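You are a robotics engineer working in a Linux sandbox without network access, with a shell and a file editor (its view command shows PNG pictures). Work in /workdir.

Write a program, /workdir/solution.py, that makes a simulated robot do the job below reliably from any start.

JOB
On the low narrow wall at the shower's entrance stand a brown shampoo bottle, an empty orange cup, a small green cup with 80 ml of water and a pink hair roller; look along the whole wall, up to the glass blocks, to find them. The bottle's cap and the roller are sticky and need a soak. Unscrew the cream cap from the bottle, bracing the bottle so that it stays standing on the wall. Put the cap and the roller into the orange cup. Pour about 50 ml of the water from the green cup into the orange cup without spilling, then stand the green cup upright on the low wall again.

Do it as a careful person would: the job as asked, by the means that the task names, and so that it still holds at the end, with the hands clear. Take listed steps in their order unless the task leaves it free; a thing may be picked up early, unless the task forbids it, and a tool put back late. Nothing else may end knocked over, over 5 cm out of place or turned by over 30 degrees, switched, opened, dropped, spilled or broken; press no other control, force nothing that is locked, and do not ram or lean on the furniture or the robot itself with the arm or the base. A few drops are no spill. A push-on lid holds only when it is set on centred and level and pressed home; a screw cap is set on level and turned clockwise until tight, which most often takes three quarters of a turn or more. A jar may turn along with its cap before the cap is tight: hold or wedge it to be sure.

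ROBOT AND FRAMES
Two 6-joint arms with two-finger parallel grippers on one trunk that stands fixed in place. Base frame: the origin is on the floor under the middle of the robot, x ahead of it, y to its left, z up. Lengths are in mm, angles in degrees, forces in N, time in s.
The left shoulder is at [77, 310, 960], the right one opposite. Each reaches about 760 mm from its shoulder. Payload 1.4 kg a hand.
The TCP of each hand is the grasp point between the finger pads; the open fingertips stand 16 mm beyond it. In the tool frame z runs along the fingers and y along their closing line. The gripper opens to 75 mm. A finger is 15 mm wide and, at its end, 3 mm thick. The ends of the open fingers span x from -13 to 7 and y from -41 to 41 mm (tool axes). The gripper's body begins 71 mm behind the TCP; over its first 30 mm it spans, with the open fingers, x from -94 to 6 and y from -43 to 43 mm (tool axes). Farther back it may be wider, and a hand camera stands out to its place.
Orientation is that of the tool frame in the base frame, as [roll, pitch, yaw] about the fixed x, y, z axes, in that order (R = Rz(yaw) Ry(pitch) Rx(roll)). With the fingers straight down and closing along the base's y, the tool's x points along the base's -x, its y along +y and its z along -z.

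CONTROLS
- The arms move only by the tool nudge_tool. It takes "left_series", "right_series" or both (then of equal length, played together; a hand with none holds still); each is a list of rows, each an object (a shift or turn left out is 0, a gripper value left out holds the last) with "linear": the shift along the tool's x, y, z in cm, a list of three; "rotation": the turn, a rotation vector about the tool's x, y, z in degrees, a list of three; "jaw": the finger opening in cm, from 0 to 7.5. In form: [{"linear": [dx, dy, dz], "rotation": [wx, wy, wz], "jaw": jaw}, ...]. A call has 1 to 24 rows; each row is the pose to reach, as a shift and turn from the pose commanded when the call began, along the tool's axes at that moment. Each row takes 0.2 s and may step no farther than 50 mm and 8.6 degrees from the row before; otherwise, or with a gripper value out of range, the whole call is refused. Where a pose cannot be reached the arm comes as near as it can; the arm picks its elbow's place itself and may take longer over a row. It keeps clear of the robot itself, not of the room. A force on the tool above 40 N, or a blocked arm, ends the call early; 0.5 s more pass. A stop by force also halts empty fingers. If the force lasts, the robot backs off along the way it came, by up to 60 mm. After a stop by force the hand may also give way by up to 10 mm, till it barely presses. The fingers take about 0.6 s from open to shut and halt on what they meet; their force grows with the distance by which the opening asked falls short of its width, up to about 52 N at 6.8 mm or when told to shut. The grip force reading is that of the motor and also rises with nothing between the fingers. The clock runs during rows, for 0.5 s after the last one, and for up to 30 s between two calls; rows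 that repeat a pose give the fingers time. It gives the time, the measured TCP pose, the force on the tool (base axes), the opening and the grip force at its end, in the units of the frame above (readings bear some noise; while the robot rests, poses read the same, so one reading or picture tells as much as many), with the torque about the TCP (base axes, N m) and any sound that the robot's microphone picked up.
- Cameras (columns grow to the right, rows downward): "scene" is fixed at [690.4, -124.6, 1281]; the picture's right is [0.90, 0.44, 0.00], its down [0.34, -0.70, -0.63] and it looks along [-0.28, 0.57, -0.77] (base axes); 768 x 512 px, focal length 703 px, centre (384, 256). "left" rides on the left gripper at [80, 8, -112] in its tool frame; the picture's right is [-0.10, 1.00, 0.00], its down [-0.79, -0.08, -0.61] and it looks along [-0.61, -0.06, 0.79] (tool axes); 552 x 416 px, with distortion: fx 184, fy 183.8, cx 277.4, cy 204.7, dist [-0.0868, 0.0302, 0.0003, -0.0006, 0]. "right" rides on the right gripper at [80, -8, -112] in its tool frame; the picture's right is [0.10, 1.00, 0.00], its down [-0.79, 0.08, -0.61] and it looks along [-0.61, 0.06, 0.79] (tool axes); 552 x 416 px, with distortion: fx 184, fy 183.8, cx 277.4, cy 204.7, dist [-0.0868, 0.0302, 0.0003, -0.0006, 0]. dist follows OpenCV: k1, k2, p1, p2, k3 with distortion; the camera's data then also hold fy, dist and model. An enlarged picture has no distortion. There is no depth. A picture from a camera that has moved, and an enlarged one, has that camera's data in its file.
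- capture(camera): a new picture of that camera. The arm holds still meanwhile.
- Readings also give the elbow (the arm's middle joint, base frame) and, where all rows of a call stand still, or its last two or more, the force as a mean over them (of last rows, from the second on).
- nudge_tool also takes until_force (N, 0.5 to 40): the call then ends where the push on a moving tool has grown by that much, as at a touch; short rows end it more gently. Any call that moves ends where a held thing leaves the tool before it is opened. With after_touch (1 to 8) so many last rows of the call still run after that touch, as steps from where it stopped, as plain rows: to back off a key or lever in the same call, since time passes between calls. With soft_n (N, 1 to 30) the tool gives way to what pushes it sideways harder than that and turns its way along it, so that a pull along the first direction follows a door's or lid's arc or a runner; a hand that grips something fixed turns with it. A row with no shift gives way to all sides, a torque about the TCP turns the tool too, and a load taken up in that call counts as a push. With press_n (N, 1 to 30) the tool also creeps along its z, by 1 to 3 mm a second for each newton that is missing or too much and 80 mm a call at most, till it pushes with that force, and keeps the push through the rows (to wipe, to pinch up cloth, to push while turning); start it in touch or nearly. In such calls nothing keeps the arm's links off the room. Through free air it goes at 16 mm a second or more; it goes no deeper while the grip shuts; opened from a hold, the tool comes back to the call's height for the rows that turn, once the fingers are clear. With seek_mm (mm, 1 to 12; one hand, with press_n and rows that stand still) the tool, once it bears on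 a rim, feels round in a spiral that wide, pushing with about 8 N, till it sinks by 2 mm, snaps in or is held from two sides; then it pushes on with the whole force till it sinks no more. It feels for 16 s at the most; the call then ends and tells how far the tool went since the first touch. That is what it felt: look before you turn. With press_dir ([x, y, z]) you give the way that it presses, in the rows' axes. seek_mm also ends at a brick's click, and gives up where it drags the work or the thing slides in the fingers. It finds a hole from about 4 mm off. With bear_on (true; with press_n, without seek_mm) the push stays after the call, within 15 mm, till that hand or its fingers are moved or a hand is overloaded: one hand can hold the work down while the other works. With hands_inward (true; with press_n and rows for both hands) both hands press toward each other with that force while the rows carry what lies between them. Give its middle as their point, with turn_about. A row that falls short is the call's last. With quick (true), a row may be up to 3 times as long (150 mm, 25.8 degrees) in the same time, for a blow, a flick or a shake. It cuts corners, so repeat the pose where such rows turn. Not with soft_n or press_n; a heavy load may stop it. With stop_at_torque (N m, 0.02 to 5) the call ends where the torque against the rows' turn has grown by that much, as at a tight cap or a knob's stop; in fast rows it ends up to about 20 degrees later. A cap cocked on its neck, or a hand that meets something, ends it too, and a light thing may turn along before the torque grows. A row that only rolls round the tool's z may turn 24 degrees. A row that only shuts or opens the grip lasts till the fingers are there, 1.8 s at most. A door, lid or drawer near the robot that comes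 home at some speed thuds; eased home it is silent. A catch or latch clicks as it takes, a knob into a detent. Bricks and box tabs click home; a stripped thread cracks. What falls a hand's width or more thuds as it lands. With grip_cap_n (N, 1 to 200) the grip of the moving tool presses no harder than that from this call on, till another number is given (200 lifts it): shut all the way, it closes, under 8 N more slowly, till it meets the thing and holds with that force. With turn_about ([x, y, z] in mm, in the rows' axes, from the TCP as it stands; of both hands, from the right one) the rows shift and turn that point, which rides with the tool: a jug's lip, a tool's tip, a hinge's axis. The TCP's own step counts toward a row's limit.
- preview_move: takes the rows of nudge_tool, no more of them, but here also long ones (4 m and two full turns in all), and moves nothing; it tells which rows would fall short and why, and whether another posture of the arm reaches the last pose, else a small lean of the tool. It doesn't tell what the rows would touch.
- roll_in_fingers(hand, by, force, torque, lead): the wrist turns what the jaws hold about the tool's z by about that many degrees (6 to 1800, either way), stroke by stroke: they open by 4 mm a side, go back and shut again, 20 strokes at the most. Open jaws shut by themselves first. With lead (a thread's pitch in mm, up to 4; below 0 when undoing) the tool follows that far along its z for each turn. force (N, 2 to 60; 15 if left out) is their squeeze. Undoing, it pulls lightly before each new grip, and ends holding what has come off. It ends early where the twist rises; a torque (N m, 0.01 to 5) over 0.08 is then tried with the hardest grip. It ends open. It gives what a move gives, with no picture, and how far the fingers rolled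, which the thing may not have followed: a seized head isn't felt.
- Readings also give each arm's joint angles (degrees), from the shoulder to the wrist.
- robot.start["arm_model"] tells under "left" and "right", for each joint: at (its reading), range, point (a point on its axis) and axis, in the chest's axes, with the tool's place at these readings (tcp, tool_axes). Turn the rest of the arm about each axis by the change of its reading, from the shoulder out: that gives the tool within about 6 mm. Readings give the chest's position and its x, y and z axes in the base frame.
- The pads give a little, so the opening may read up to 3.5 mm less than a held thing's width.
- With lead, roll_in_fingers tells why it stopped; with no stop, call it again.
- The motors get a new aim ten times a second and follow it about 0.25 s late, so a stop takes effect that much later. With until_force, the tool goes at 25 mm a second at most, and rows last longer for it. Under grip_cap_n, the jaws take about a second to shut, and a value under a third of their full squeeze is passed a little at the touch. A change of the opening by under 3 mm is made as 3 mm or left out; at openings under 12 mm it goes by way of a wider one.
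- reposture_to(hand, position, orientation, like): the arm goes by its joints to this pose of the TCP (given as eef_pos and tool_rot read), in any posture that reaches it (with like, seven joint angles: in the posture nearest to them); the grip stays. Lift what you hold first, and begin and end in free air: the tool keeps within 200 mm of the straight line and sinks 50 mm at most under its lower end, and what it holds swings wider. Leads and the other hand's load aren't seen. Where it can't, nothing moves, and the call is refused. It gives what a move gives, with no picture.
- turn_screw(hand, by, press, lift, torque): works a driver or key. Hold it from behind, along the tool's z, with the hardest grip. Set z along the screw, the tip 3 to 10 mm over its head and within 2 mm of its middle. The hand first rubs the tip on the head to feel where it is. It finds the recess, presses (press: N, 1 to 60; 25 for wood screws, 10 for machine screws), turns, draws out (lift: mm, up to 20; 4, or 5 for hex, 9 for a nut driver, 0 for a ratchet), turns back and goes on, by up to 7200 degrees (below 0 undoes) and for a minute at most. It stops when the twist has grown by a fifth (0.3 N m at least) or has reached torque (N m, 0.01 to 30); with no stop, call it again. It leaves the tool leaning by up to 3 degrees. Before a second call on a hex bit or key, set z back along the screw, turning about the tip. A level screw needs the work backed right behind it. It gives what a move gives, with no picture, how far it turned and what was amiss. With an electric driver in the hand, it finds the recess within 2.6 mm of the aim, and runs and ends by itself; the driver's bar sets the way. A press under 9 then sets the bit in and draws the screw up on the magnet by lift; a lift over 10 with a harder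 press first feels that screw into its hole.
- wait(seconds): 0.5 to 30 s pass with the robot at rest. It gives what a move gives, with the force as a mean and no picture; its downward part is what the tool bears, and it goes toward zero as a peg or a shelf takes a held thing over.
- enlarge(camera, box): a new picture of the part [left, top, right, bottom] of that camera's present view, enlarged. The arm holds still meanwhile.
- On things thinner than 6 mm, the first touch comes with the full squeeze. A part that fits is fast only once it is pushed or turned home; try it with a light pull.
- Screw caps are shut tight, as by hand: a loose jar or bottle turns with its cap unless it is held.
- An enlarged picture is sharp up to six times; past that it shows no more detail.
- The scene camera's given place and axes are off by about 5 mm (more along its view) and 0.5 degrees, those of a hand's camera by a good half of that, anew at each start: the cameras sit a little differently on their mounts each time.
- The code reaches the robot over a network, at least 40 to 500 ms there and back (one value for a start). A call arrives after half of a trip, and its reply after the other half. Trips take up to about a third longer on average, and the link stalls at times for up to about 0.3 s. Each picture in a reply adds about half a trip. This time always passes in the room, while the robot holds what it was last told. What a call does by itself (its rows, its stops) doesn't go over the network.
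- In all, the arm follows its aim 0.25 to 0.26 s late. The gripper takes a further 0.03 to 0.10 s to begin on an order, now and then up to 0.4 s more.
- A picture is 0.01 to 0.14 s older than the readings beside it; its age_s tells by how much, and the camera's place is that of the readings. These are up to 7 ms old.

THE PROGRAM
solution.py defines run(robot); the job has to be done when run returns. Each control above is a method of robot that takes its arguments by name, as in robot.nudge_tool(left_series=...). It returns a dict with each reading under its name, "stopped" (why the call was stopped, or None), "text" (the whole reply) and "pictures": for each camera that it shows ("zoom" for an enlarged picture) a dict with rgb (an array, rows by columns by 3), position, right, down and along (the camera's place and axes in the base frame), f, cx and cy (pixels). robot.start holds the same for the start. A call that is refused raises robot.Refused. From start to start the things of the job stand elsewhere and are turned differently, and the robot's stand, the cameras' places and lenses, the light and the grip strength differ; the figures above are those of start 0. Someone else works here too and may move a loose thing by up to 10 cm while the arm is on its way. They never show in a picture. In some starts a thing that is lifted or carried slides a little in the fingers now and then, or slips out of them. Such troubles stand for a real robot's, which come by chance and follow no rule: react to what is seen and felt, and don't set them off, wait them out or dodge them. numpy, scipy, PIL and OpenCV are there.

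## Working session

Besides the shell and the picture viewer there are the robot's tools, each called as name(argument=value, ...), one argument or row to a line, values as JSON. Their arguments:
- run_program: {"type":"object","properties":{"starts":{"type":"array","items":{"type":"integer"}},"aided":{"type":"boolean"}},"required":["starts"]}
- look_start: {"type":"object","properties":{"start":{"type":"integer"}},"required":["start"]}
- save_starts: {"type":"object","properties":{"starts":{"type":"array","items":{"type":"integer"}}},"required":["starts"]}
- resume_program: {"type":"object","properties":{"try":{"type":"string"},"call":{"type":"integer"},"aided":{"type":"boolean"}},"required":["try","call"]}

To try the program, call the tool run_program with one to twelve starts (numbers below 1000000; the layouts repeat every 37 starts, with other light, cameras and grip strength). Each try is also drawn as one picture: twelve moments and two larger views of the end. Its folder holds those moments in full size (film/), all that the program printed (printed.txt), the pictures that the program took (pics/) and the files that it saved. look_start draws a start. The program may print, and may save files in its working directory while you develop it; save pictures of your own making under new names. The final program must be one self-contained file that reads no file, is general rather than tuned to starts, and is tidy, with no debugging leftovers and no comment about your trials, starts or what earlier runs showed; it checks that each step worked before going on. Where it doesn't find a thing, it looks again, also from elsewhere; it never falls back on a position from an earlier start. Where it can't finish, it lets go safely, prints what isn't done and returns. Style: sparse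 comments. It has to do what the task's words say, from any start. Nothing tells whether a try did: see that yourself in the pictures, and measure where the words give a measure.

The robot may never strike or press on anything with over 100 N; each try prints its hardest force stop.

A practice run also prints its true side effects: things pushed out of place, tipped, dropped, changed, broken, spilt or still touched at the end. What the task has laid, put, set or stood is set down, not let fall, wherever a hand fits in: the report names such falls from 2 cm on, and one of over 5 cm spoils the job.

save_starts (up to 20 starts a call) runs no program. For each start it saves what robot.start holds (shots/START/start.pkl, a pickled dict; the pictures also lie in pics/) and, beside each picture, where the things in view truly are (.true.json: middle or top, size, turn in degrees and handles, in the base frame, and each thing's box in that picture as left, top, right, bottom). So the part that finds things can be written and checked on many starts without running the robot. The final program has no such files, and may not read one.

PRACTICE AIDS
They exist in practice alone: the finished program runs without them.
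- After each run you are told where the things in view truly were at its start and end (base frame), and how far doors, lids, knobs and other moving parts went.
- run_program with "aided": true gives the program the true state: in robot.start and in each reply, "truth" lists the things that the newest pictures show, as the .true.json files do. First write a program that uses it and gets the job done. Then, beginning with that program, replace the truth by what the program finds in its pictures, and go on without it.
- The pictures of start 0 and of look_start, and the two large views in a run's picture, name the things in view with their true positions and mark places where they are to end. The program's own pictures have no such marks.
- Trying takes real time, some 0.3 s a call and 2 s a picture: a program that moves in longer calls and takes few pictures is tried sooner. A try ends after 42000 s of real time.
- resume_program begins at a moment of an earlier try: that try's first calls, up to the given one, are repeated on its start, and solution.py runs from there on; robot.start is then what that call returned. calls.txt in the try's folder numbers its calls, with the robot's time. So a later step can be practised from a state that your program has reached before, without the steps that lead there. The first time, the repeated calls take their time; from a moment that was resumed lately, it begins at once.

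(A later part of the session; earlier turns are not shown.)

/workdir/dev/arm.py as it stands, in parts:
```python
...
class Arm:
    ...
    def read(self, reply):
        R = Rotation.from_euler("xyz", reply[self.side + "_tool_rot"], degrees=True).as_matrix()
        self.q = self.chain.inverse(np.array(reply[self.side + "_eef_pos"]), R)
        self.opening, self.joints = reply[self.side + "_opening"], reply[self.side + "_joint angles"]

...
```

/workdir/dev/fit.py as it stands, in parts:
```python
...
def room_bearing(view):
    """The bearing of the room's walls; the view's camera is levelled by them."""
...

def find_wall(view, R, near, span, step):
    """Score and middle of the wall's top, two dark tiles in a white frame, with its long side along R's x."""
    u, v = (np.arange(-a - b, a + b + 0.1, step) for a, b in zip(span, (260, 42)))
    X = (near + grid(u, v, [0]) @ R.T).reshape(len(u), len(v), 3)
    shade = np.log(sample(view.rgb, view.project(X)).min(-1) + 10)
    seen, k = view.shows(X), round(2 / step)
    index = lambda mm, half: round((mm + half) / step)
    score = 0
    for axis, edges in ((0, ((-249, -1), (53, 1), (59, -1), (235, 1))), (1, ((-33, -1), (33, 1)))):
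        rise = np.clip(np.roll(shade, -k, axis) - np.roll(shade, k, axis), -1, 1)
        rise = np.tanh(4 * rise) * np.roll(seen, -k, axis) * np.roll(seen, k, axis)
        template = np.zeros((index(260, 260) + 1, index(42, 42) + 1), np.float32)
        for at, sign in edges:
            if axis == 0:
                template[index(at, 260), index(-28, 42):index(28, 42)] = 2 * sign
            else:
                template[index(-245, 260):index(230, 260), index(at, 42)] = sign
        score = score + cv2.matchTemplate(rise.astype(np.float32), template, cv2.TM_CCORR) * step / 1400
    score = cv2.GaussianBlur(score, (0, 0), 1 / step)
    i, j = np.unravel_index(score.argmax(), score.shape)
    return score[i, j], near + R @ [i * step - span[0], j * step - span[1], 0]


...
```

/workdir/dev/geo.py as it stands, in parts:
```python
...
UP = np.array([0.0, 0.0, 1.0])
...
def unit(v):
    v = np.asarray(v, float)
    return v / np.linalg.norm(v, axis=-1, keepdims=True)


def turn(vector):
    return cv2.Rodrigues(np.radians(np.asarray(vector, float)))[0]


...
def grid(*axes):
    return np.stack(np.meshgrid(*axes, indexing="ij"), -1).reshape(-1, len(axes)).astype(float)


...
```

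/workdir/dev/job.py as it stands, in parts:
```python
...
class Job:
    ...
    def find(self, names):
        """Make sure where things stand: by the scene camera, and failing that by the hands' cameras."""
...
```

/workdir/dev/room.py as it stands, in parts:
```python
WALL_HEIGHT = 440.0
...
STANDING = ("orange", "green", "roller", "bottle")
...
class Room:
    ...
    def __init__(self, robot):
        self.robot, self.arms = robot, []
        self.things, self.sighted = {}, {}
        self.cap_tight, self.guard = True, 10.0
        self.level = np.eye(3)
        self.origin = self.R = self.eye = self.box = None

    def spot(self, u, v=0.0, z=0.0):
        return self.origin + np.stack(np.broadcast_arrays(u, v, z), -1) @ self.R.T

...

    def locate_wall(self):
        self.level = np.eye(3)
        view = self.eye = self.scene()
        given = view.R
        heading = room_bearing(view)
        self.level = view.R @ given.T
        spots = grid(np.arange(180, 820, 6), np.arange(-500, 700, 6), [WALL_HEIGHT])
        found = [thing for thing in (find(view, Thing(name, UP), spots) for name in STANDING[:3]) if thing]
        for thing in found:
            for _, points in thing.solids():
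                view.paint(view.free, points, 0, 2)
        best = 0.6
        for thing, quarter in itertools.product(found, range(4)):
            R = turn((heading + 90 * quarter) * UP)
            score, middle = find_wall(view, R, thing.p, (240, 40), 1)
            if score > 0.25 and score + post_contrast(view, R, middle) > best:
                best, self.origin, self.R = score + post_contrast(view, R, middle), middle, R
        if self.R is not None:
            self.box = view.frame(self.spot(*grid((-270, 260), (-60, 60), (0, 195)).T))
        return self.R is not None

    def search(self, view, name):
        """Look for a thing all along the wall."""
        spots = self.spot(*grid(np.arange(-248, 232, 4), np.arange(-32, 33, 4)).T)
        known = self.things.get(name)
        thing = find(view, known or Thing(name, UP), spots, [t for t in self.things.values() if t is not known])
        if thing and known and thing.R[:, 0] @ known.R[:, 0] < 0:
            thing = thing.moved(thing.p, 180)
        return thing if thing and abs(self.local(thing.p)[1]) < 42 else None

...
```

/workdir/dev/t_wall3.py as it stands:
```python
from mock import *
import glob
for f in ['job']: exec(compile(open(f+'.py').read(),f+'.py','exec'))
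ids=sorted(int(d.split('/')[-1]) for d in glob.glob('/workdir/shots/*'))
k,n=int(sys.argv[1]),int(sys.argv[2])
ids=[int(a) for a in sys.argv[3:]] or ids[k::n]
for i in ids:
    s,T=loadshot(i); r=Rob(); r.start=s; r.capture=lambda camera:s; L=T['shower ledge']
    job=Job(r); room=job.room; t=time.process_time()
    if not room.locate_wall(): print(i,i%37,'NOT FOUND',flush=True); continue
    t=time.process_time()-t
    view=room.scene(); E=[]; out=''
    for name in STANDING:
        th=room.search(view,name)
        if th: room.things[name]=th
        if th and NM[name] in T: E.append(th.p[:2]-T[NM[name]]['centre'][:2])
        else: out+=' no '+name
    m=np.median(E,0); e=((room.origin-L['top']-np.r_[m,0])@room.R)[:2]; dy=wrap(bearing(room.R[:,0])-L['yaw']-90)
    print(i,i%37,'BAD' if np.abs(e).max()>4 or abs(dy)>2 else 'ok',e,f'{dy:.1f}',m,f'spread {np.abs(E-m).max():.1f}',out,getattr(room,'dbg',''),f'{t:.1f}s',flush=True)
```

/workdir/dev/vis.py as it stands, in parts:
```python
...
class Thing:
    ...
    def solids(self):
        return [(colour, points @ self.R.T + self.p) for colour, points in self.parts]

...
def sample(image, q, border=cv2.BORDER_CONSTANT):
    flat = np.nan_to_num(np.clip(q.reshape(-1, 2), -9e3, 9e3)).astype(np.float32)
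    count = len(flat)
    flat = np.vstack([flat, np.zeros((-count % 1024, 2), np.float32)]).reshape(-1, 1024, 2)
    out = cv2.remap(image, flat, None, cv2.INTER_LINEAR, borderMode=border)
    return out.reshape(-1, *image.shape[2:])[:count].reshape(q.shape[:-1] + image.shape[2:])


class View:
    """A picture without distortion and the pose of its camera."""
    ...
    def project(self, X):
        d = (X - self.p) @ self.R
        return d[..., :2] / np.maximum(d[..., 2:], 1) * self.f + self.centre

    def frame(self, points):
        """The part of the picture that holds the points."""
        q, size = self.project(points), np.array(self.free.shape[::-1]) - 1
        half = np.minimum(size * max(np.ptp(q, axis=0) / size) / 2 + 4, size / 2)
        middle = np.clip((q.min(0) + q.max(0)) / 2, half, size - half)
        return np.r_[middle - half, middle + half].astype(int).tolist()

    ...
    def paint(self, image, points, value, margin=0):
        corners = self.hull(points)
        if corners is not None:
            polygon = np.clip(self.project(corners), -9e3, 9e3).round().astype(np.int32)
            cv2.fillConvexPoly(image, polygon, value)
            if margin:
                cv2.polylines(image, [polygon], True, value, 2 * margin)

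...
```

```bash
cd /workdir/dev; cat arm.py
```

```text
WHOLE_PICTURE = [0, 0, 552, 416]
TABLE = ((-75, -422, 797), (160, 422, 857))
CAMERA = np.array([80.0, 0, -112])
HELD_LEEWAY = np.array([1, 0.25, 1, 0.4, 1, 0.4])
FRICTION = np.array([0.2, 0.7, 0.3, 0.3, 0.3, 0.25])
SOFTNESS = np.array([0.72, 0.72, 0.72, 5.5, 5.5, 5.5])

# What sets an arm off its readings: joint offsets, sag per N m, the shoulder's shift and its tilt.
FLAWS = np.r_[np.zeros(6), 0, 0.04, 0.04, 0.48, 1.3, 0, np.zeros(3), 0, -0.97, 0]
SPREAD = np.r_[2.4, 0.9, 0.9, 2.5, 1.3, 1.4, 0, 0.05, 0.05, 0.1, 0.5, 0, 12, 7, 3, 0.25, 0.3, 0]
DRIFT = np.r_[0, 0, 0, 0.12, 0.12, 0.12, np.zeros(6), 0.6, 0.6, 0.6, np.zeros(3)]
USUAL_TORQUES = np.array([0, 11, 3, 0.5, 0, 0])


def difference(pose, other):
    return np.r_[pose[0] - other[0], turn_of(pose[1] @ other[1].T)]


def carried(points, p, R):
    return points @ np.swapaxes(R, -1, -2) + p[..., None, :]


def nearest(X, points, radius):
    """Distances to the nearest of some balls; infinite where they are too far to matter."""
    return cKDTree(points).query(X, distance_upper_bound=radius + 80)[0] - radius


def chained(stops):
    return np.vstack([np.linspace(a, b, int(np.abs(b - a).max() / 1.5) + 2) for a, b in itertools.pairwise(stops)])


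def explore(start, goal, free, low, high):
    """A path of angles, found by growing random trees from both ends till they meet; or None."""
    chance, trees = np.random.default_rng(0), ([[start]], [[goal]])
    for trial in range(250):
        target = np.clip(start + chance.random() * (goal - start) + chance.normal(size=6) * 35, low, high)
        branches = []
        for tree in trees[::1 if trial % 2 else -1]:
            branch = min(tree, key=lambda stops: np.abs(stops[-1] - target).sum())
            path = chained([branch[-1], target])
            steps = np.argmin(np.r_[free(path), False])
            target = path[max(steps - 1, 0)]
            branches.append(branch + [target])
            if steps > 2:
                tree.append(branches[-1])
        if steps == len(path):
            first, second = branches[::1 if trial % 2 else -1]
            stops = list(chained(first + second[-2::-1])[:-1]) + [goal]
            for _ in range(40):
                i, j = sorted(chance.integers(len(stops), size=2))
                cut = chained([stops[i], stops[j]])
                if j > i + 2 and free(cut).all():
                    stops[i:j + 1] = cut
            return np.array(stops)
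    return None


class Arm:
    """An arm that learns from its camera where it truly is. q are its angles as read; poses are true ones."""

    def __init__(self, robot, room, side):
        self.robot, self.room, self.side = robot, room, side
        self.chain = Chain(robot.start["arm_model"][side], np.array(robot.start["chest position"]))
        self.flaws, self.doubt = FLAWS.copy(), np.diag(SPREAD ** 2)
        self.mount, self.droop, self.slack = np.zeros(3), np.zeros(6), 0.0
        self.held, self.held_match, self.mount_match = None, None, 0.6
        self.load, self.push, self.width, self.way_out, self.parked = 0.0, 0.0, 0.0, None, False
        self.read(robot.start)
        self.order, self.adrift = self.chain.forward(self.q)[:2], False
        room.arms.append(self)

    def read(self, reply):
        R = Rotation.from_euler("xyz", reply[self.side + "_tool_rot"], degrees=True).as_matrix()
        self.q = self.chain.inverse(np.array(reply[self.side + "_eef_pos"]), R)
        self.opening, self.joints = reply[self.side + "_opening"], reply[self.side + "_joint angles"]

    def bend(self, q, flaws):
        return flaws[:6] + flaws[6:12] * (self.chain.torques(q, self.load) - USUAL_TORQUES) - self.slack * np.eye(6)[0]

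    def place(self, q=None, flaws=None):
        q, flaws = self.q if q is None else q, self.flaws if flaws is None else flaws
        p, R = self.chain.forward(q + self.bend(q, flaws))[:2]
        tilt = turn(flaws[15:])
        return (p - self.chain.base) @ tilt.T + self.chain.base + flaws[12:15], tilt @ R

    def solve(self, p, R):
        tilt = turn(self.flaws[15:])
        q = self.chain.inverse((p - self.chain.base - self.flaws[12:15]) @ tilt + self.chain.base, tilt.T @ R)
        return q - self.bend(q - self.bend(q, self.flaws), self.flaws)

    def slopes(self, pose_of):
        pose = pose_of(self.flaws)
        return np.column_stack([difference(pose_of(self.flaws + step), pose) * 100 for step in np.eye(len(FLAWS)) / 100])

    def vagueness(self):
        """How far the hand may be from where it is thought to be (mm)."""
        A = self.slopes(lambda flaws: self.place(flaws=flaws))[:3]
        return np.sqrt(np.trace(A @ self.doubt @ A.T))

    def learn(self, pose_of, seen, noise):
        before = self.flaws
        for _ in range(3):
            A = self.slopes(pose_of)
            gain = self.doubt @ A.T @ np.linalg.inv(A @ self.doubt @ A.T + noise)
            self.flaws = before + gain @ (difference(seen, pose_of(self.flaws)) + A @ (self.flaws - before))
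        self.doubt = self.doubt - gain @ A @ self.doubt

    def picture(self, box=WHOLE_PICTURE):
        """The hand camera's view, placed in the tool frame."""
        view = View(self.robot.enlarge(camera=self.side, box=box)["pictures"]["zoom"])
        p, R = self.chain.forward(self.q)[:2]
        view.p, view.R = (view.p - p) @ R + self.mount, R.T @ view.R
        return view

    def closeup(self, points):
        """An enlarged view of the points, placed in the room."""
        whole = self.look()[0]
        view, (p, R) = self.picture(whole.frame(points)), self.place()
        for solid in hand_solids(self.opening):
            view.paint(view.free, solid, 0, 5)
        view.p, view.R = p + R @ view.p, R @ view.R
        return view

    def calibrate(self):
        """Find how the camera sits on its mount from where the open fingertips show."""
        view = self.picture([180, 130, 375, 277])
        view.paint(view.free, grid((-94, 6.5), (-70, 70), (-90, -37)), 0)
        fingers = Thing("fingers", np.zeros(3), parts=finger_outlines(self.opening))
        (match,), _ = fit(view, [fingers], [[4, 4, 4, 0, 0, 0]], reaches=(8, 6, 4, 3, 2, 2))
        if match.share > self.mount_match:
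            self.mount, self.mount_match = self.mount - fingers.p, match.share

    def check_held(self, view):
        """See how the held thing lies in the fingers, where it may have slid down, and mask it."""
        held, down, tries = self.held, -self.place()[1][2], []
        rim = GREEN_RIM if held.name == "green" and (view.p - held.p) @ held.R[:, 2] > 85 else []
        for slide, leeway in (0, 2), (2, 8), (9, 8), (16, 8):
            thing, match = refit(view, held.moved(held.p + slide * down), leeway * HELD_LEEWAY, extra=rim)
            tries.append((match.hits - leeway - slide / 5, thing, match))
        _, thing, self.held_match = max(tries, key=lambda tried: tried[0])
        if sound(self.held_match):
            self.held = thing
        for _, solid in self.held.solids():
            view.paint(view.free, solid, 0, 5)

    def look(self):
        """Correct the arm's model and the things' places by a picture; returns it and the things' matches."""
        view, room = self.picture(), self.room
        if self.held:
            self.check_held(view)
        for solid in hand_solids(self.opening):
            view.paint(view.free, solid, 0, 5)
        offset, axes = view.p, view.R

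        def camera(flaws):
            p, R = self.place(flaws=flaws)
            return p + R @ offset, R @ axes

        def settle_view():
            view.p, view.R = camera(self.flaws)
            A = self.slopes(camera)
            return A @ self.doubt @ A.T

        self.doubt = self.doubt + np.diag(DRIFT ** 2)
        spread = settle_view()
        room.mask(view, [arm for arm in room.arms if arm is not self])
        lines = view.align(room.R, (4, 2, 1, 0.6, 0.4) if np.trace(spread[3:, 3:]) > 1 else (1, 0.6, 0.4))
        noise = np.eye(6) * 1e6
        noise[3:, 3:] = np.linalg.inv(lines + 0.1 * np.eye(3)) + 0.02 * np.eye(3)
        self.learn(camera, (view.p, view.R), noise)
        spread = settle_view()

        things = [thing.copy() for thing in room.things.values()]
        reach = np.sqrt(np.trace(spread[:3, :3]))
        if reach > 4:
            shifts = grid(*[np.linspace(-2.2 * reach, 2.2 * reach, 13)] * 3)
            score = sum(resemblance(view, thing.name, thing.p - shifts) for thing in things)
            view.p = view.p + shifts[np.argmax(score - 0.01 * (shifts ** 2).sum(1) / reach ** 2)]
        for reaches in (12, 8, 5, 3, 2), (3, 2, 2):
            if things:
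                matches, noise = fit(view, things, [standing(thing, 2) for thing in things], room.things.values(),
                                     4 * spread, reaches)
                things = [thing for thing, match in zip(things, matches) if sound(match)]
        if things:
            self.learn(camera, (view.p, view.R), noise)
        settle_view()
        matches = {}
        for name, known in room.things.items():
            thing, matches[name] = refit(view, known, standing(known, 2), room.things.values(), (5, 3, 2, 2))
            if sound(matches[name]) and matches[name].hits > 30:
                room.things[name] = thing
        return view, matches

    def hand(self, opening, thin):
        return hand_points(5 * round((self.opening if opening is None else opening) / 5))[::thin]

    def cloud(self, q, opening=None, thin=1):
        """Centres and radii of balls that make up the hand, what it holds, and the links."""
        points = self.hand(opening, thin)
        if self.held:
            points = np.vstack([points, surface(self.held)[::thin]])
        centres, radii = self.chain.links(q + self.bend(q, self.flaws))
        centres = (centres - self.chain.base) @ turn(self.flaws[15:]).T + self.chain.base + self.flaws[12:15]
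        return np.concatenate([carried(points, *self.place(q)), centres], -2), np.r_[np.zeros(len(points)), radii - 3]

    def as_read(self, q, opening=None, thin=1):
        """Points of the fingers and of the hand's body, and the links' balls, where the readings have them."""
        points = self.hand(opening, thin)
        X = carried(points, *self.chain.forward(q)[:2])
        return X[..., points[:, 2] > -62, :], X[..., points[:, 2] <= -62, :], *self.chain.links(q)

    def ease(self, q):
        """By how much the angles keep off the joints' ends (degrees) and the robot's own table (about as many)."""
        centres, radii = self.chain.links(q)
        hand = carried(self.hand(75, 12), *self.chain.forward(q)[:2])
        table = np.minimum((box_distance(centres, *TABLE) - radii).min(-1), box_distance(hand, *TABLE).min(-1) - 16)
        return np.minimum(self.chain.leeway(q), (table - 2) / 2)

    def clearance(self, q, opening=None, thin=1, **spare):
        X, radii = self.cloud(q, opening, thin)
        gap = (self.room.distance(X, spare) - 1.2 * radii).min(-1)
        for arm in self.room.arms:
            if arm is not self:
                Y, reach = arm.cloud(arm.q)
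                apart = np.minimum(nearest(X, Y[reach == 0], 3), nearest(X, Y[reach > 0], 39)) - radii
                gap = np.minimum.reduce([gap, apart.min(-1), self.berth(arm, q, opening, thin)])
        return gap

    def berth(self, other, q, opening, thin):
        """How far the robot's own guard is from halting the arms. It goes by the readings and lets fingers meet."""
        fingers, body, centres, radii = self.as_read(q, opening, thin)
        its_fingers, its_body, its_centres, _ = other.as_read(other.q)
        its_hand = np.vstack([its_fingers, its_body])
        gap = lambda X, hand: np.minimum(nearest(X, hand, 0), nearest(X, its_centres, 42))
        gaps = gap(fingers, its_body), gap(body, its_hand), gap(centres, its_hand) - radii
        return np.concatenate(gaps, -1).min(-1) - self.room.guard

    def nudge(self, rows, **options):
        reply = self.robot.nudge_tool(**{self.side + "_series": rows}, **options)
        self.read(reply)
        self.parked, short = False, "out of reach" in reply["text"]
        if short:
            self.order, self.adrift = self.chain.forward(self.q + self.droop)[:2], True
            self.room.guard += 4 * ("other arm" in reply["text"])
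        for arm in self.room.arms:
            arm.read(reply)
            if reply["stopped"]:
                arm.order, arm.droop, arm.push, arm.adrift = arm.chain.forward(arm.q)[:2], np.zeros(6), 0.0, False
        if reply["stopped"]:
            raise Trouble(f"the {self.side} arm was stopped: {reply['stopped']}")
        return not short

    def anchor(self):
        """Rows count from the commanded pose. Once a row has fallen short that is unknown, so set it outright."""
        p, R = self.order = self.chain.forward(self.q + self.droop)[:2]
        with contextlib.suppress(self.robot.Refused):
            self.read(self.robot.reposture_to(hand=self.side, position=p.tolist(), like=self.joints,
                                              orientation=Rotation.from_matrix(R).as_euler("xyz", degrees=True).tolist()))
            self.adrift = False

    def rows(self, orders):
        (p0, R0), (p, R) = self.order, self.chain.forward(orders)[:2]
        turns = turn_of(R0.T @ R)
        for before, after in itertools.pairwise(turns):
            if np.linalg.norm(after - before) > 180:
                after -= 360 * unit(after)
        return [{"linear": shift.tolist(), "rotation": vector.tolist()} for shift, vector in zip((p - p0) @ R0 / 10, turns)]

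    def allowed(self, path):
        """Whether the robot would run the whole path of angles."""
        stops = path[np.unique(np.linspace(0, len(path) - 1, 24).astype(int))] + self.droop
        return "short" not in self.robot.preview_move(**{self.side + "_series": self.rows(stops)})["text"]

    def send(self, goals):
        """One call through the goals, with the orders leading each joint by what its friction takes."""
        if self.adrift:
            self.anchor()
        gap = self.chain.inverse(*self.order) - self.q
        lead = np.clip(gap - self.droop, -FRICTION, FRICTION)
        self.droop, orders = gap - lead, []
        for step, goal in zip(np.diff(np.vstack([self.q, goals]), axis=0), goals):
            lead = np.clip(lead + 10 * step, -FRICTION, FRICTION)
            self.slack = np.clip(self.slack + step[0], -0.15, 0.15)
            orders.append(goal + lead + self.droop)
        leap = difference(self.chain.forward(orders[0]), self.order)
        if np.linalg.norm(leap[:3]) > 45 or np.linalg.norm(leap[3:]) > 8.4:
            self.command(np.linspace(self.q + gap, orders[0], 13)[1:])
        self.command(np.array(orders))
        if self.held and not self.grips():
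            raise Trouble(f"the {self.held.name} slipped from the fingers")

    def command(self, orders):
        if not self.nudge(self.rows(orders)):
            raise Trouble(f"the {self.side} arm fell short of its goal")
        self.order = self.chain.forward(orders[-1])[:2]

    def grips(self):
        return self.opening > self.width - 5

    def follow(self, path, pace):
        """Run along a path of angles, by at most pace mm a row, starting and ending softly."""
        p, R = self.chain.forward(path)[:2]
        turns = np.linalg.norm(turn_of(R[1:] @ R[:-1].transpose(0, 2, 1)), axis=1)
        run = np.r_[0, np.cumsum(np.maximum(np.linalg.norm(np.diff(p, axis=0), axis=1), 5 * turns) / pace + 1e-6)]
        calls = int(run[-1] / 14) + 1
        t = np.linspace(0, 1, int(1.5 * run[-1] / calls) + 4)[1:]
        for k in range(calls):
            at = (k + t * t * (3 - 2 * t)) * run[-1] / calls
            goals = np.column_stack([np.interp(at, run, angles) for angles in path.T])
            self.send(goals)
            if np.abs(goals[-1] - self.q).max() > 7:
                raise Trouble(f"something holds the {self.side} arm back")

    def straight(self, start, end, long_way=False):
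        """Angles along the straight way between two poses."""
        twist = difference(end, start)
        if long_way:
            twist[3:] *= 1 - 360 / max(np.linalg.norm(twist[3:]), 1)
        t = np.linspace(0, 1, int(max(np.linalg.norm(twist[:3]), 3 * np.linalg.norm(twist[3:])) / 10) + 3)[:, None]
        return self.solve(start[0] + t * twist[:3],
                          Rotation.from_rotvec(t * twist[3:], degrees=True).as_matrix() @ start[1])

    def sweep(self, places, turns, pace):
        self.follow(np.vstack([self.q, self.solve(places, turns)[1:]]), pace)

    def upright_at(self, foot, R):
        """The tool pose near R that has the held thing upright, with its foot there."""
        R = turn(np.degrees(np.cross(R @ self.held.R[:, 2], UP))) @ R
        return foot - R @ self.held.p, R

    def line(self, p, R, pace=10, within=None):
        """Go straight to a pose, and correct what is left till it is within so many mm."""
        self.follow(self.straight(self.place(), (p, R)), pace)
        for _ in range(4 if within else 0):
            miss = difference((p, R), self.place())
            if np.linalg.norm(miss[:3]) < within and np.linalg.norm(miss[3:]) < within:
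                break
            self.send(np.tile(self.solve(p, R), (2, 1)))

    def rise(self, height, **options):
        p, R = self.place()
        self.line(p + height * UP, R, **options)

    def give(self, force, q=None):
        """By how much the soft joints give to a downward force (N) on the hand."""
        q = self.q if q is None else q
        return SOFTNESS * (self.chain.torques(q, force / 9.81) - self.chain.torques(q, 0))

    def strain(self, angles):
        self.send(self.q + np.linspace(0.125, 1, 8)[:, None] * angles)

    def bear_down(self, force):
        more, self.push = force - self.push, force
        self.strain(self.give(more))

    def keeps_upright(self):
        return self.held is not None and self.held.name not in ("cap", "roller")

    def ways(self, goal):
        """Plain paths to the goal: direct, or up, across and down. What the hand holds stays upright."""
        start, end = self.place(), self.place(goal)
        for inward, rise in itertools.product((0, 25, 50), (None, 0, 20, 45, 80, 130)):
            stops = [] if rise is None else [
                (np.r_[p[:2], max(start[0][2], end[0][2]) + rise] + inward * self.room.R[:, 1], R) for p, R in (start, end)]
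            legs = list(itertools.pairwise([start, *stops, end]))
            if not self.keeps_upright():
                yield chained([self.q, *(self.solve(*stop) for stop in stops), goal])
            for long_way in (False, True) if self.keeps_upright() else ():
                yield np.vstack([self.straight(a, b, long_way and i == len(legs) // 2) for i, (a, b) in enumerate(legs)])

    def route(self, goal):
        ends = np.array([self.q, goal])
        near, eased = self.clearance(ends, thin=2), min(1, self.ease(ends).min() - 1)

        def free(path, margin):
            apart = np.abs(path[:, None] - ends).max(-1)
            good = self.ease(path) > eased
            if good.any():
                wanted = np.minimum(margin, (near - 3 + 0.6 * apart[good]).min(1))
                good[good] = self.clearance(path[good], thin=2) > wanted
            return good

        def options(margin):
            for path in self.ways(goal):
                if np.abs(np.diff(path, axis=0)).max() < 15 and all(free(path[k::4], margin).all() for k in (2, 0)):
                    yield path
            if not self.keeps_upright():
                yield explore(self.q, goal, lambda q: free(q, margin), self.chain.low, self.chain.high)

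        margins = np.r_[18, 8, [1] * bool(self.held)] + self.vagueness()
        paths = (path for margin in margins for path in options(margin))
        return next((path for path in paths if path is not None and self.allowed(path)), None)

    def travel(self, goals, marks=None, pace=28):
        """Go to a goal, or to the best of several that there is a clear way to; returns its index."""
        for k in [...] if marks is None else np.argsort(-marks)[:6]:
            path = self.route(goals[k])
            if path is not None:
                break
        else:
            raise NoWay(f"there is no clear way for the {self.side} arm")
        if not self.held:
            self.droop = np.zeros(6)
        self.follow(path, pace)
        self.doubt = self.doubt + np.diag(DRIFT ** 2) * min(4, np.abs(path[-1] - path[0]).sum() / 40)
        return k

    def jaw(self, opening, force=200):
        self.nudge([{"jaw": opening / 10}] * 3, grip_cap_n=force)
        return self.opening
```

```bash
cd /workdir/dev; mkdir -p old/v5; cp geo.py vis.py fit.py kin.py room.py arm.py plan.py job.py old/v5/; cat ed.py; cat > /tmp/e.py <<'E'
from ed import Ed
s=open('fit.py').read()
s=s[:s.index('def find_wall(')]+'''def wall_scores(view, R, middles):
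    """How plainly the wall shows at each of the middles: two dark tiles in a white frame, and glass toward R's x."""
    shade = np.where(view.free < 1, np.nan, np.log(view.rgb.min(2) + 10))
    eye = (view.p - middles.mean(0)) @ R
    (x, y, z), near = np.eye(3), np.sign(eye[1])

    def line(start, end, brighter=None, width=2, count=12):
        X = middles[:, None] + np.linspace(start, end, count) @ R.T
        side = width * unit(np.cross(R @ np.subtract(end, start), X.mean((0, 1)) - view.p))
        a, b, c = (sample(shade, view.project(X + k * side), cv2.BORDER_REPLICATE) for k in (-1, 0, 1))
        contrast = 6 * (b - np.maximum(a, c)) if brighter is None else 4 * (c - a) * np.sign(side @ R @ brighter)
        return np.nan_to_num(np.tanh(contrast)).mean(1)

    along = lambda v, height, way: line((-245, v * near, height), (235, v * near, height), way, count=30)
    across = lambda u, *look: line((u, -27, 0), (u, 27, 0), *look)
    return (3 * along(33, 0, near * y) + 3 * along(-33, 0, -near * y) + along(40, -10, z)
            + sum(across(u, way * x) for u, way in ((-256, 1), (-249, -1), (53, 1), (59, -1), (235, 1)))
            + across(-252, None, 8) + across(56, None, 6) + line((-250, 40 * near, -15), (-250, 40 * near, -200), -x)
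            + (eye[0] < 200) * line((243, -33 * near, 15), (243, -33 * near, 250), -near * y))


def find_wall(view, heading, things):
    """Score, middle and axes of the wall's top that the things stand on; its y axis points to the robot's side."""
    choices = [(0, None, None)]
    for quarter in range(4):
        R = turn((heading + 90 * quarter) * UP)
        feet = np.array([thing.p for thing in things]) @ R
        low, high = feet.max(0) - [228, 40, 0], feet.min(0) + [242, 40, 0]
        middles = grid(np.arange(low[0], high[0], 1.5), np.arange(low[1], high[1], 1.5), feet[:1, 2]) @ R.T
        if len(middles) and feet[0, 1] < 0:
            scores = wall_scores(view, R, middles)
            choices.append((scores.max(), middles[scores.argmax()], R))
    return max(choices, key=lambda choice: choice[0])
'''
open('fit.py','w').write(s)
s=open('room.py').read()
a,b=s.index('    def locate_wall'),s.index('    def search')
s=s[:a]+'''    def locate_wall(self):
        """Find the wall by the things on it and its edges, unless an earlier picture showed it more plainly."""
        view = View(self.robot.capture(camera="scene")["pictures"]["scene"])
        given, heading, found = view.R, room_bearing(view), []
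        spots = grid(np.arange(180, 820, 6), np.arange(-500, 700, 6), [WALL_HEIGHT])
        for name in STANDING:
            found += filter(None, [find(view, Thing(name, UP), spots, found)])
        for thing in found:
            for _, points in thing.solids():
                view.paint(view.free, points, 0, 2)
        score, middle, R = find_wall(view, heading, found) if len(found) > 1 else (0, None, None)
        if score > self.wall_score:
            self.wall_score, self.origin, self.R, self.eye, self.level = score, middle, R, view, view.R @ given.T
            self.box = view.frame(self.spot(*grid((-270, 260), (-60, 60), (0, 195)).T))
        return self.R is not None

'''+s[b:]
s=s.replace("        self.level = np.eye(3)\n        self.origin = self.R = self.eye = self.box = None","        self.wall_score = 3.0\n        self.origin = self.R = self.eye = self.level = self.box = None")
open('room.py','w').write(s)
E
PYTHONPATH=. python3 /tmp/e.py; sed -i "s/getattr(room,'dbg','')/round(float(room.wall_score),1)/" t_wall3.py; (python3 t_wall3.py 0 2 > /tmp/w0.txt 2>&1 & python3 t_wall3.py 1 2 > /tmp/w1.txt 2>&1; wait); cat /tmp/w0.txt /tmp/w1.txt | sort -n | awk '{print}' | grep -v " ok " ; cat /tmp/w0.txt /tmp/w1.txt | wc -l; head -8 /tmp/w0.txt
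```

```text
class Ed:
    def __init__(s,f): s.f=f; s.s=open(f).read()
    def rep(s,a,b,n=1):
        assert s.s.count(a)==n,(s.s.count(a),a); s.s=s.s.replace(a,b); return s
    def cut(s,a,b,new):
        i=s.s.index(a); j=s.s.index(b,i) if b else len(s.s); s.s=s.s[:i]+new+s.s[j:]; return s
    def __enter__(s): return s
    def __exit__(s,t,*a):
        if t is None: open(s.f,'w').write(s.s)
7 7 BAD [-4.6 -1.3] 0.3 [-2.5 -0.2] spread 2.3  7.0 0.4s
1025 26 BAD [-4.4 -2.8] 0.1 [-4.6 -1. ] spread 5.5  8.0 0.5s
1068 32 BAD [-5.2 -0.2] 0.5 [-3.9  9.1] spread 3.2  7.7 0.5s
120
0 0 ok [ 0.6 -1.7] -0.3 [ 3.3 -7.4] spread 2.7  9.7 0.6s
2 2 ok [ 0.7 -1.1] -0.3 [-1.2 -1.9] spread 3.3  7.3 0.5s
4 4 ok [-1.1 -1.3] -0.0 [ 8.6 -3.8] spread 0.8  8.5 0.6s
6 6 ok [ 0.  -0.9] 0.0 [ 0.3 -2. ] spread 0.7  9.3 0.5s
8 8 ok [-3.2 -0.9] 0.3 [-2.8 -4.8] spread 2.1  7.8 0.7s
10 10 ok [-0.6 -1.2] 0.3 [ 4.6 -8.3] spread 1.3  8.0 0.5s
12 12 ok [ 0.4 -0.2] 0.2 [ 2.3 -0.7] spread 0.7  9.4 0.8s
14 14 ok [ 1.  -2.6] -0.3 [-1.3  3.4] spread 2.4  9.3 0.5s
```

```bash
cd /workdir/dev; cat /tmp/w0.txt /tmp/w1.txt | awk '{print $(NF-1)}' | sort -n | head -5; cat e8.py spy.py t_all.py; ls /workdir | head -20; ls /workdir/runs 2>/dev/null | tail -15
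```

```text
4.3
5.1
6.0
6.1
6.3
G=lambda g:f'{g.arm.side[0]}{g.grip.width}/{g.heading:.0f}/{g.pitch:.0f}'
trace(Job,'pick',lambda s,o,n,g:f'{n} {G(g)} {SPY.T(n)}')
trace(Job,'set_down',lambda s,o,*a:' '.join(str(SPY.T(n)) for n in s.room.things))
trace(Job,'brace',lambda s,o,h,st:f'{np.round(st)} {SPY.T("bottle")}')
trace(Job,'comes_away',lambda s,o,t,h:f'{o} {t.opening} {SPY.T("bottle")} {SPY.T("cap")}')
trace(Job,'in_cup',lambda s,o,n:f'{n} {o} {SPY.T(n)}')
trace(Job,'measure',lambda s,o:builtins.print(f'ml {o:.1f}') or f'{o:.1f}')
trace(Job,'recover',lambda s,o:' '.join(str(SPY.T(n)) for n in s.room.things))
_p=print
def print(*a,**k):
    _p(*a)
    if sys.exception() and not isinstance(sys.exception(),Trouble): _p(traceback.format_exc())
    if a and (sys.exception() or str(a[0]).startswith(('Done','Not done'))): builtins.print(len(SPY.log),*[str(x)[:110] for x in a])
run=spied(run)


import pickle, time, traceback, sys
np.set_printoptions(precision=1, suppress=True, linewidth=200)
NM={'green':'dosing cup','roller':'heated roller','orange':'rinsing cup','bottle':'shampoo bottle','cap':'shampoo bottle cap'}
class Spy:
    def __init__(s,robot):
        s.r=robot; s.start=robot.start; s.Refused=robot.Refused; s.log=[]; s.truth={}; s.note(robot.start); s.t=0
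    def note(s,o):
        for t in o.get('truth',[]) or []: s.truth[t['name']]=t
        if 't' in o: s.t=o['t']
    def __getattr__(s,name):
        def call(**kw):
            o=getattr(s.r,name)(**kw); s.note(o)
            e=dict(o)
            if e.get('pictures'): e['pictures']={k:{**p,'rgb':cv2.imencode('.png',p['rgb'])[1]} for k,p in e['pictures'].items()}
            s.log.append((name,kw,e))
            if o.get('stopped') or 'short' in o.get('text','') or 'sound' in o.get('text','') or 'heard' in o.get('text',''): print('  !!',len(s.log),name,o.get('stopped'),[l for l in o['text'].split('\n') if 'short' in l or 'sound' in l or 'heard' in l])
            return o
        return call
    def T(s,k):
        t=s.truth.get(NM[k]); return t and f"{k}{[int(x) for x in t['centre']]} y{t['yaw']:.0f} t{t['tilt']}"+''.join(f' {a}={b}' for a,b in t.items() if a not in('name','centre','size','yaw','tilt','foot_top_z'))
    def save(s): pickle.dump((s.start,s.log),open('log.pkl','wb')); pickle.dump(VIEWS,open('views.pkl','wb'))
def trace(cls,name,show):
    f=getattr(cls,name)
    def g(self,*a,**k):
        t=time.process_time(); o=f(self,*a,**k); print(f'[{len(SPY.log)} {SPY.t:.0f}s cpu{time.process_time()-t:.1f}] {getattr(self,"side","")[:1]} {name}',show(self,o,*a,**k)); return o
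    setattr(cls,name,g)
def _look(self,o):
    return (f'held {self.held_match.share:.2f}/{self.held_match.hits} {self.held.p} {self.held.R[:,2]*57.3} ' if self.held else '')+' '.join(f'{k[0]}{m.share:.2f}/{m.hits}' for k,m in o[1].items())+f' vague {self.vagueness():.1f}'
def overlay(self,view):
    VIEWS.append((len(SPY.log),view.p,view.R,np.packbits(view.free>0.5),[(t.name,t.p,t.R,len(t.parts)) for t in list(self.room.things.values())+([self.held.out_of(*self.place())] if self.held else [])]))
VIEWS=[]
_l=Arm.look
def look(self):
    a=self.place(); b={k:t.p for k,t in self.room.things.items()}; o=_l(self)
    overlay(self,o[0]); print(f'[{len(SPY.log)} {SPY.t:.0f}s] {self.side[0]} look',_look(self,o),'jump',difference(self.place(),a),'things',' '.join(f'{np.linalg.norm(t.p-b[k]):.1f}' for k,t in self.room.things.items())); return o
Arm.look=look
import builtins
_OUT=open('trace.txt','w')
def print(*a,**k): builtins.print(*a,file=_OUT,flush=True)
trace(Arm,'calibrate',lambda s,o:(s.mount,round(s.mount_match,2)))
trace(Arm,'travel',lambda s,o,goal,*a,**k:f'q {goal[o].round()} err {np.round(s.q-goal[o],2).tolist()}')
trace(Arm,'line',lambda s,o,p,R,**k:f'{p} miss {difference(s.place(),(p,R))}')
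trace(Arm,'anchor',lambda s,o:f'adrift {s.adrift}')
trace(Arm,'jaw',lambda s,o,*a:f'{a} {o}')
trace(Job,'survey',lambda s,o,names:f'unseen {set(names)-o[0] or ""} moved {o[1] or ""}')
def spied(body):
    def run(robot):
        global SPY
        SPY=Spy(robot)
        try: body(SPY)
        except Exception: print(traceback.format_exc()); builtins.print(traceback.format_exc()[-500:])
        finally: SPY.save()
    return run
import io,os
class _P(pickle.Pickler):
    def persistent_id(s,o):
        if isinstance(o,Spy): return 'robot'
        if isinstance(o,type) and o.__module__==__name__: return o.__name__
class _U(pickle.Unpickler):
    def persistent_load(s,i): return SPY if i=='robot' else globals()[i]
def checkpoint(job):
    with supposing(job.room.eye,maps={},rgb=None,hsv=None,raw=None,near=None): _P(open(f'ck{BASE+len(SPY.log)}.pkl','wb')).dump(job)
BASE=0
def restore(run,call):
    global BASE
    BASE=call; SPY.log+=[]; return _U(open(f'/workdir/runs/{run}/ck{call}.pkl','rb')).load()
def _ck(name):
    f=getattr(Job,name)
    def g(self,*a,**k):
        o=f(self,*a,**k); checkpoint(self); print(f'CK {BASE+len(SPY.log)} after {name}'); return o
    setattr(Job,name,g)
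for _n in 'start','pick','set_down','put_in','open_bottle','brace': _ck(_n)
from mock import *
G=lambda g:f'{g.arm.side[0]}{g.grip.width}/{g.heading:.0f}/{g.pitch:.0f}'
def show(room,s):
    t=room.things[s.goal.name]
    print(f' {t.name[0]}{room.along(t):.0f}>{room.along(s.goal):.0f} {G(s.grasp)}'+(f' LIFT' if s.lift>6 else '')+f' m{s.mark:.0f}',end=';')
    room.things[t.name]=t.moved(s.goal.p,s.yaw)
def back(k):
    if astray(room.things[k],homes[k]):
        for s in plan_return(room,homes,k): show(room,s)
for i in (map(int,sys.argv[1:]) if sys.argv[1:] else range(37)):
    room,L,Rr=world(i,0); homes={k:room.things[k] for k in('bottle','orange')}; t0=time.time()
    print(i,end='')
    try:
        shifts,holder,stance=plan_opening(room,homes,4)
        for s in shifts: show(room,s)
        print(' BRACE',holder.side[0],*np.round(stance[:3]).astype(int),'!'*len(plan_opening(room,homes,0.3)[0]),end='')
        b=room.things['bottle']; b.parts=b.parts[:1]; room.cap_tight=False; turner=L if holder is Rr else Rr
        with supposing(turner,held=Thing('cap',[0,0,17.4],aim(0,90).T),opening=30):
            if not plan_dip(turner,2,(0,-10,10,-20,-30)): print(' NODIP',end='')
        back('bottle')
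        shifts,g=plan_access(room,homes,'roller',lambda least:plan_drop(room,'roller',23,least))
        for s in shifts: show(room,s)
        print(' ROL',G(g),end=''); del room.things['roller']
        shifts,(g,*r)=plan_access(room,homes,'green',lambda least:plan_pour(room,69,least))
        for s in shifts: show(room,s)
        print(' POUR',G(g),*map(int,r),end=''); back('orange'); back('bottle')
        print(f' {time.time()-t0:.0f}s',flush=True)
    except Trouble as e: print(' TROUBLE',e,f'{time.time()-t0:.1f}s',flush=True)
__pycache__
ana.py
dev
mont.py
pics
runs
shots
solution.py
start0
042_start14
043_start14
044_start41
044_start42
044_start45
044_start46
044_start47
044_start49
044_start50
044_start52
044_start56
044_start58
044_start59
044_start76
045_start52
```

```bash
cd /workdir/dev; cat kin.py
```

```text
def hand_solids(opening):
    """Convex pieces of the hand in its tool frame."""
    block = lambda x, y, z: grid(x, y, z)
    solids = [block((-94, 6.5), (-43, 43), (-86, -62)), block((-94, -72), (-12, 12), (-107, -86)),
              lathe((-192, 29), (-86, 29)) + [-44.5, 0, 0]]
    for side in (1, -1):
        for profile in ([(6.5, 16, 3), (-6.5, 16, 3), (6.5, -10, 7), (-29, -10, 7)],
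                        [(6.5, -10, 7), (-29, -10, 7), (6.5, -50, 22), (-68, -50, 22)],
                        [(6.5, -50, 22), (-58, -40, 18), (-94, -52, 22), (-94, -70, 22), (6.5, -70, 22)]):
            solids.append(np.array([(x, side * (opening / 2 + k * thick), z)
                                    for x, z, thick in profile for k in (0, 1)]))
    return solids


def finger_outlines(opening):
    """The fingers as the hand's camera sees them; a level is (z, far x, inner y, outer y)."""
    levels = (16, -6.5, 0.03, 1.82), (-12, -31, 0.48, 6.95), (-40, -58, 1.5, 18.7)
    return [("dark", np.array([(x, side * (opening / 2 + y), z) for z, far, *ys in pair for x in (6.5, far) for y in ys]))
            for side in (1, -1) for pair in itertools.pairwise(levels)]


@functools.lru_cache
def hand_points(opening):
    """Points strewn over the hand's surface, with its camera."""
    points = []
    for solid in hand_solids(opening) + [grid((68, 100), (-19, 19), (-134, -101)), grid((-15, 70), (-12, 12), (-124, -114))]:
        hull = ConvexHull(solid)
        for corners in solid[hull.simplices]:
            n = int(np.linalg.norm(corners - np.roll(corners, 1, 0), axis=1).max() / 8) + 1
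            points += [np.array([i, j, n - i - j]) @ corners / n for i in range(n + 1) for j in range(n + 1 - i)]
    points = np.array(points)
    cell = np.where(points[:, 2:] > -30, 5, 13)
    order = np.argsort(-np.linalg.norm(points - [-25, 0, -60], axis=1))
    return points[order][np.unique(np.c_[np.floor(points / cell), cell][order], axis=0, return_index=True)[1]]


class Chain:
    """Closed-form kinematics. The angles are heading, shoulder, elbow, wrist pitch, wrist swing and roll."""

    def __init__(self, model, chest):
        at, point = model["at"], np.array(model["point"]) + chest
        axes = np.array(model["tool_axes"])
        self.base = np.r_[point[0, :2], point[1, 2]]
        self.lead = np.linalg.norm(point[1] - self.base)
        self.upper = np.linalg.norm(point[3] - point[1])
        fore = point[4] - point[3]
        self.fore = np.linalg.norm(fore)
        self.crook = at[1] + at[3] - np.degrees(np.arccos(fore[2] / self.fore))
        swing_axis = np.array(model["axis"][5])
        wrist = point[5] + swing_axis * ((point[4] - point[5]) @ swing_axis)
        self.wrist = np.linalg.norm(wrist - point[4])
        self.tool = axes @ (np.array(model["tcp"]) + chest - wrist) * [1, 0, 1]
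        span = np.array(model["range"])
        self.low = np.r_[-110, span[1, 0], self.crook + 12, span[4, 0], span[5, 0] - 90, span[6, 0]]
        self.high = np.r_[110, span[1, 1], span[3, 1], span[4, 1], span[5, 1] - 90, span[6, 1]]

    @staticmethod
    def plane(heading):
        ahead = np.stack([np.cos(heading), np.sin(heading), 0 * heading], -1)
        return ahead, np.cross(UP, ahead), lambda a: ahead * np.sin(a)[..., None] + UP * np.cos(a)[..., None]

    def forward(self, q):
        """Tool position and axes, and the joints' places and axes."""
        heading, shoulder, elbow, pitch, swing, roll = np.moveaxis(np.radians(q), -1, 0)
        ahead, left, along = self.plane(heading)
        S = self.base + self.lead * ahead
        E = S + self.upper * along(shoulder)
        K = E + self.fore * along(shoulder + elbow - np.radians(self.crook))
        d, n = along(shoulder + elbow + pitch), along(shoulder + elbow + pitch + np.pi / 2)
        W = K + self.wrist * d
        z = d * np.cos(swing)[..., None] + left * np.sin(swing)[..., None]
        x = n * np.cos(roll)[..., None] + np.cross(z, n) * np.sin(roll)[..., None]
        R = np.stack([x, np.cross(z, x), z], -1)
        places = np.stack([self.base + 0 * S, S, E, K, W, W], -2)
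        return W + R @ self.tool, R, places, np.stack([UP + 0 * S, left, left, left, -n, z], -2)

    def inverse(self, p, R):
        W = p - R @ self.tool - self.base
        heading = np.arctan2(W[..., 1], W[..., 0])
        ahead, left, along = self.plane(heading)
        x, z = R[..., 0], R[..., 2]
        dot = lambda a, b: (a * b).sum(-1)
        swing = np.arcsin(np.clip(dot(z, left), -1, 1))
        tilt = np.pi + np.arctan2(-dot(z, ahead), -z[..., 2])
        n = along(tilt + np.pi / 2)
        roll = np.arctan2(dot(x, np.cross(z, n)), dot(x, n))
        K = W - self.wrist * along(tilt) - self.lead * ahead
        cosine = (dot(K, K) - self.upper ** 2 - self.fore ** 2) / (2 * self.upper * self.fore)
        bend = np.arccos(np.clip(cosine, -1, 1))
        shoulder = np.arctan2(dot(K, ahead), K[..., 2]) - np.arctan2(
            self.fore * np.sin(bend), self.upper + self.fore * np.cos(bend))
        elbow = bend + np.radians(self.crook)
        return np.degrees(np.stack([heading, shoulder, elbow, tilt - shoulder - elbow, swing, roll], -1))

    def leeway(self, q):
        """By how many degrees the angles keep inside their ranges."""
        return np.minimum(q - self.low, self.high - q).min(-1)

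    def torques(self, q, load):
        """What gravity asks of each joint (N m) with that load (kg) in the fingers."""
        p, R, places, axes = self.forward(q)
        E, K, W = (places[..., i, :] for i in (2, 3, 4))
        masses = ((p, load, 6), (p + R @ [-40, 0, -115], 1.0, 6), (W, 0.4, 4), (K, 0.5, 3), ((E + K) / 2, 0.5, 3),
                  (E, 1.2, 2))
        levers = np.cross(axes, UP)
        return sum(9.81e-3 * mass * ((X[..., None, :] - places) * levers).sum(-1) * (np.arange(6) < joints)
                   for X, mass, joints in masses)

    def links(self, q):
        """Centres and radii of balls that fill the arm's links, as wide as the robot's own guard takes them."""
        _, _, places, axes = self.forward(q)
        S, E, K, W = (places[..., i, :] for i in (1, 2, 3, 4))
        left, back = axes[..., 1, :], -axes[..., 4, :]
        knee = E - 55 * np.cross(left, unit(K - E))
        housings = (E, 20, 40), (knee + 0.15 * (K - knee), 45, 43), (knee + 0.29 * (K - knee), 18, 34), (K, 9, 43)
        balls = [(centre + side * half * left, radius) for centre, half, radius in housings for side in (1, -1)]
        balls += [(S + k * (E - S), 39) for k in np.linspace(0.25, 0.85, 6)] + [(knee, 36)]
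        balls += [(knee + k * (K - knee), 37) for k in np.linspace(0.43, 0.85, 4)]
        balls += [((K + W) / 2 - 45 * back, 33), (W - 30 * back, 37), (W - 59 * back, 39)]
        return np.stack([b[0] for b in balls], -2), np.array([b[1] for b in balls], float)


def aim(heading, pitch, roll=0.0):
    """Tool axes with the fingers pointing toward heading, pitch degrees below level, the camera underneath."""
    angles = np.stack(np.broadcast_arrays(heading, 90.0 + np.asarray(pitch), roll), -1)
    return Rotation.from_euler("ZYZ", angles.reshape(-1, 3), degrees=True).as_matrix().reshape(
        angles.shape[:-1] + (3, 3))


def surface(thing):
    """Points over the outside of a thing."""
    rings = [points.reshape(-1, 32, 3)[:, ::2] for _, points in thing.solids()]
    return np.vstack([np.linspace(a, b, int(np.linalg.norm(b[0] - a[0]) / 12) + 2).reshape(-1, 3)
                      for ring in rings for a, b in itertools.pairwise(ring)])
```

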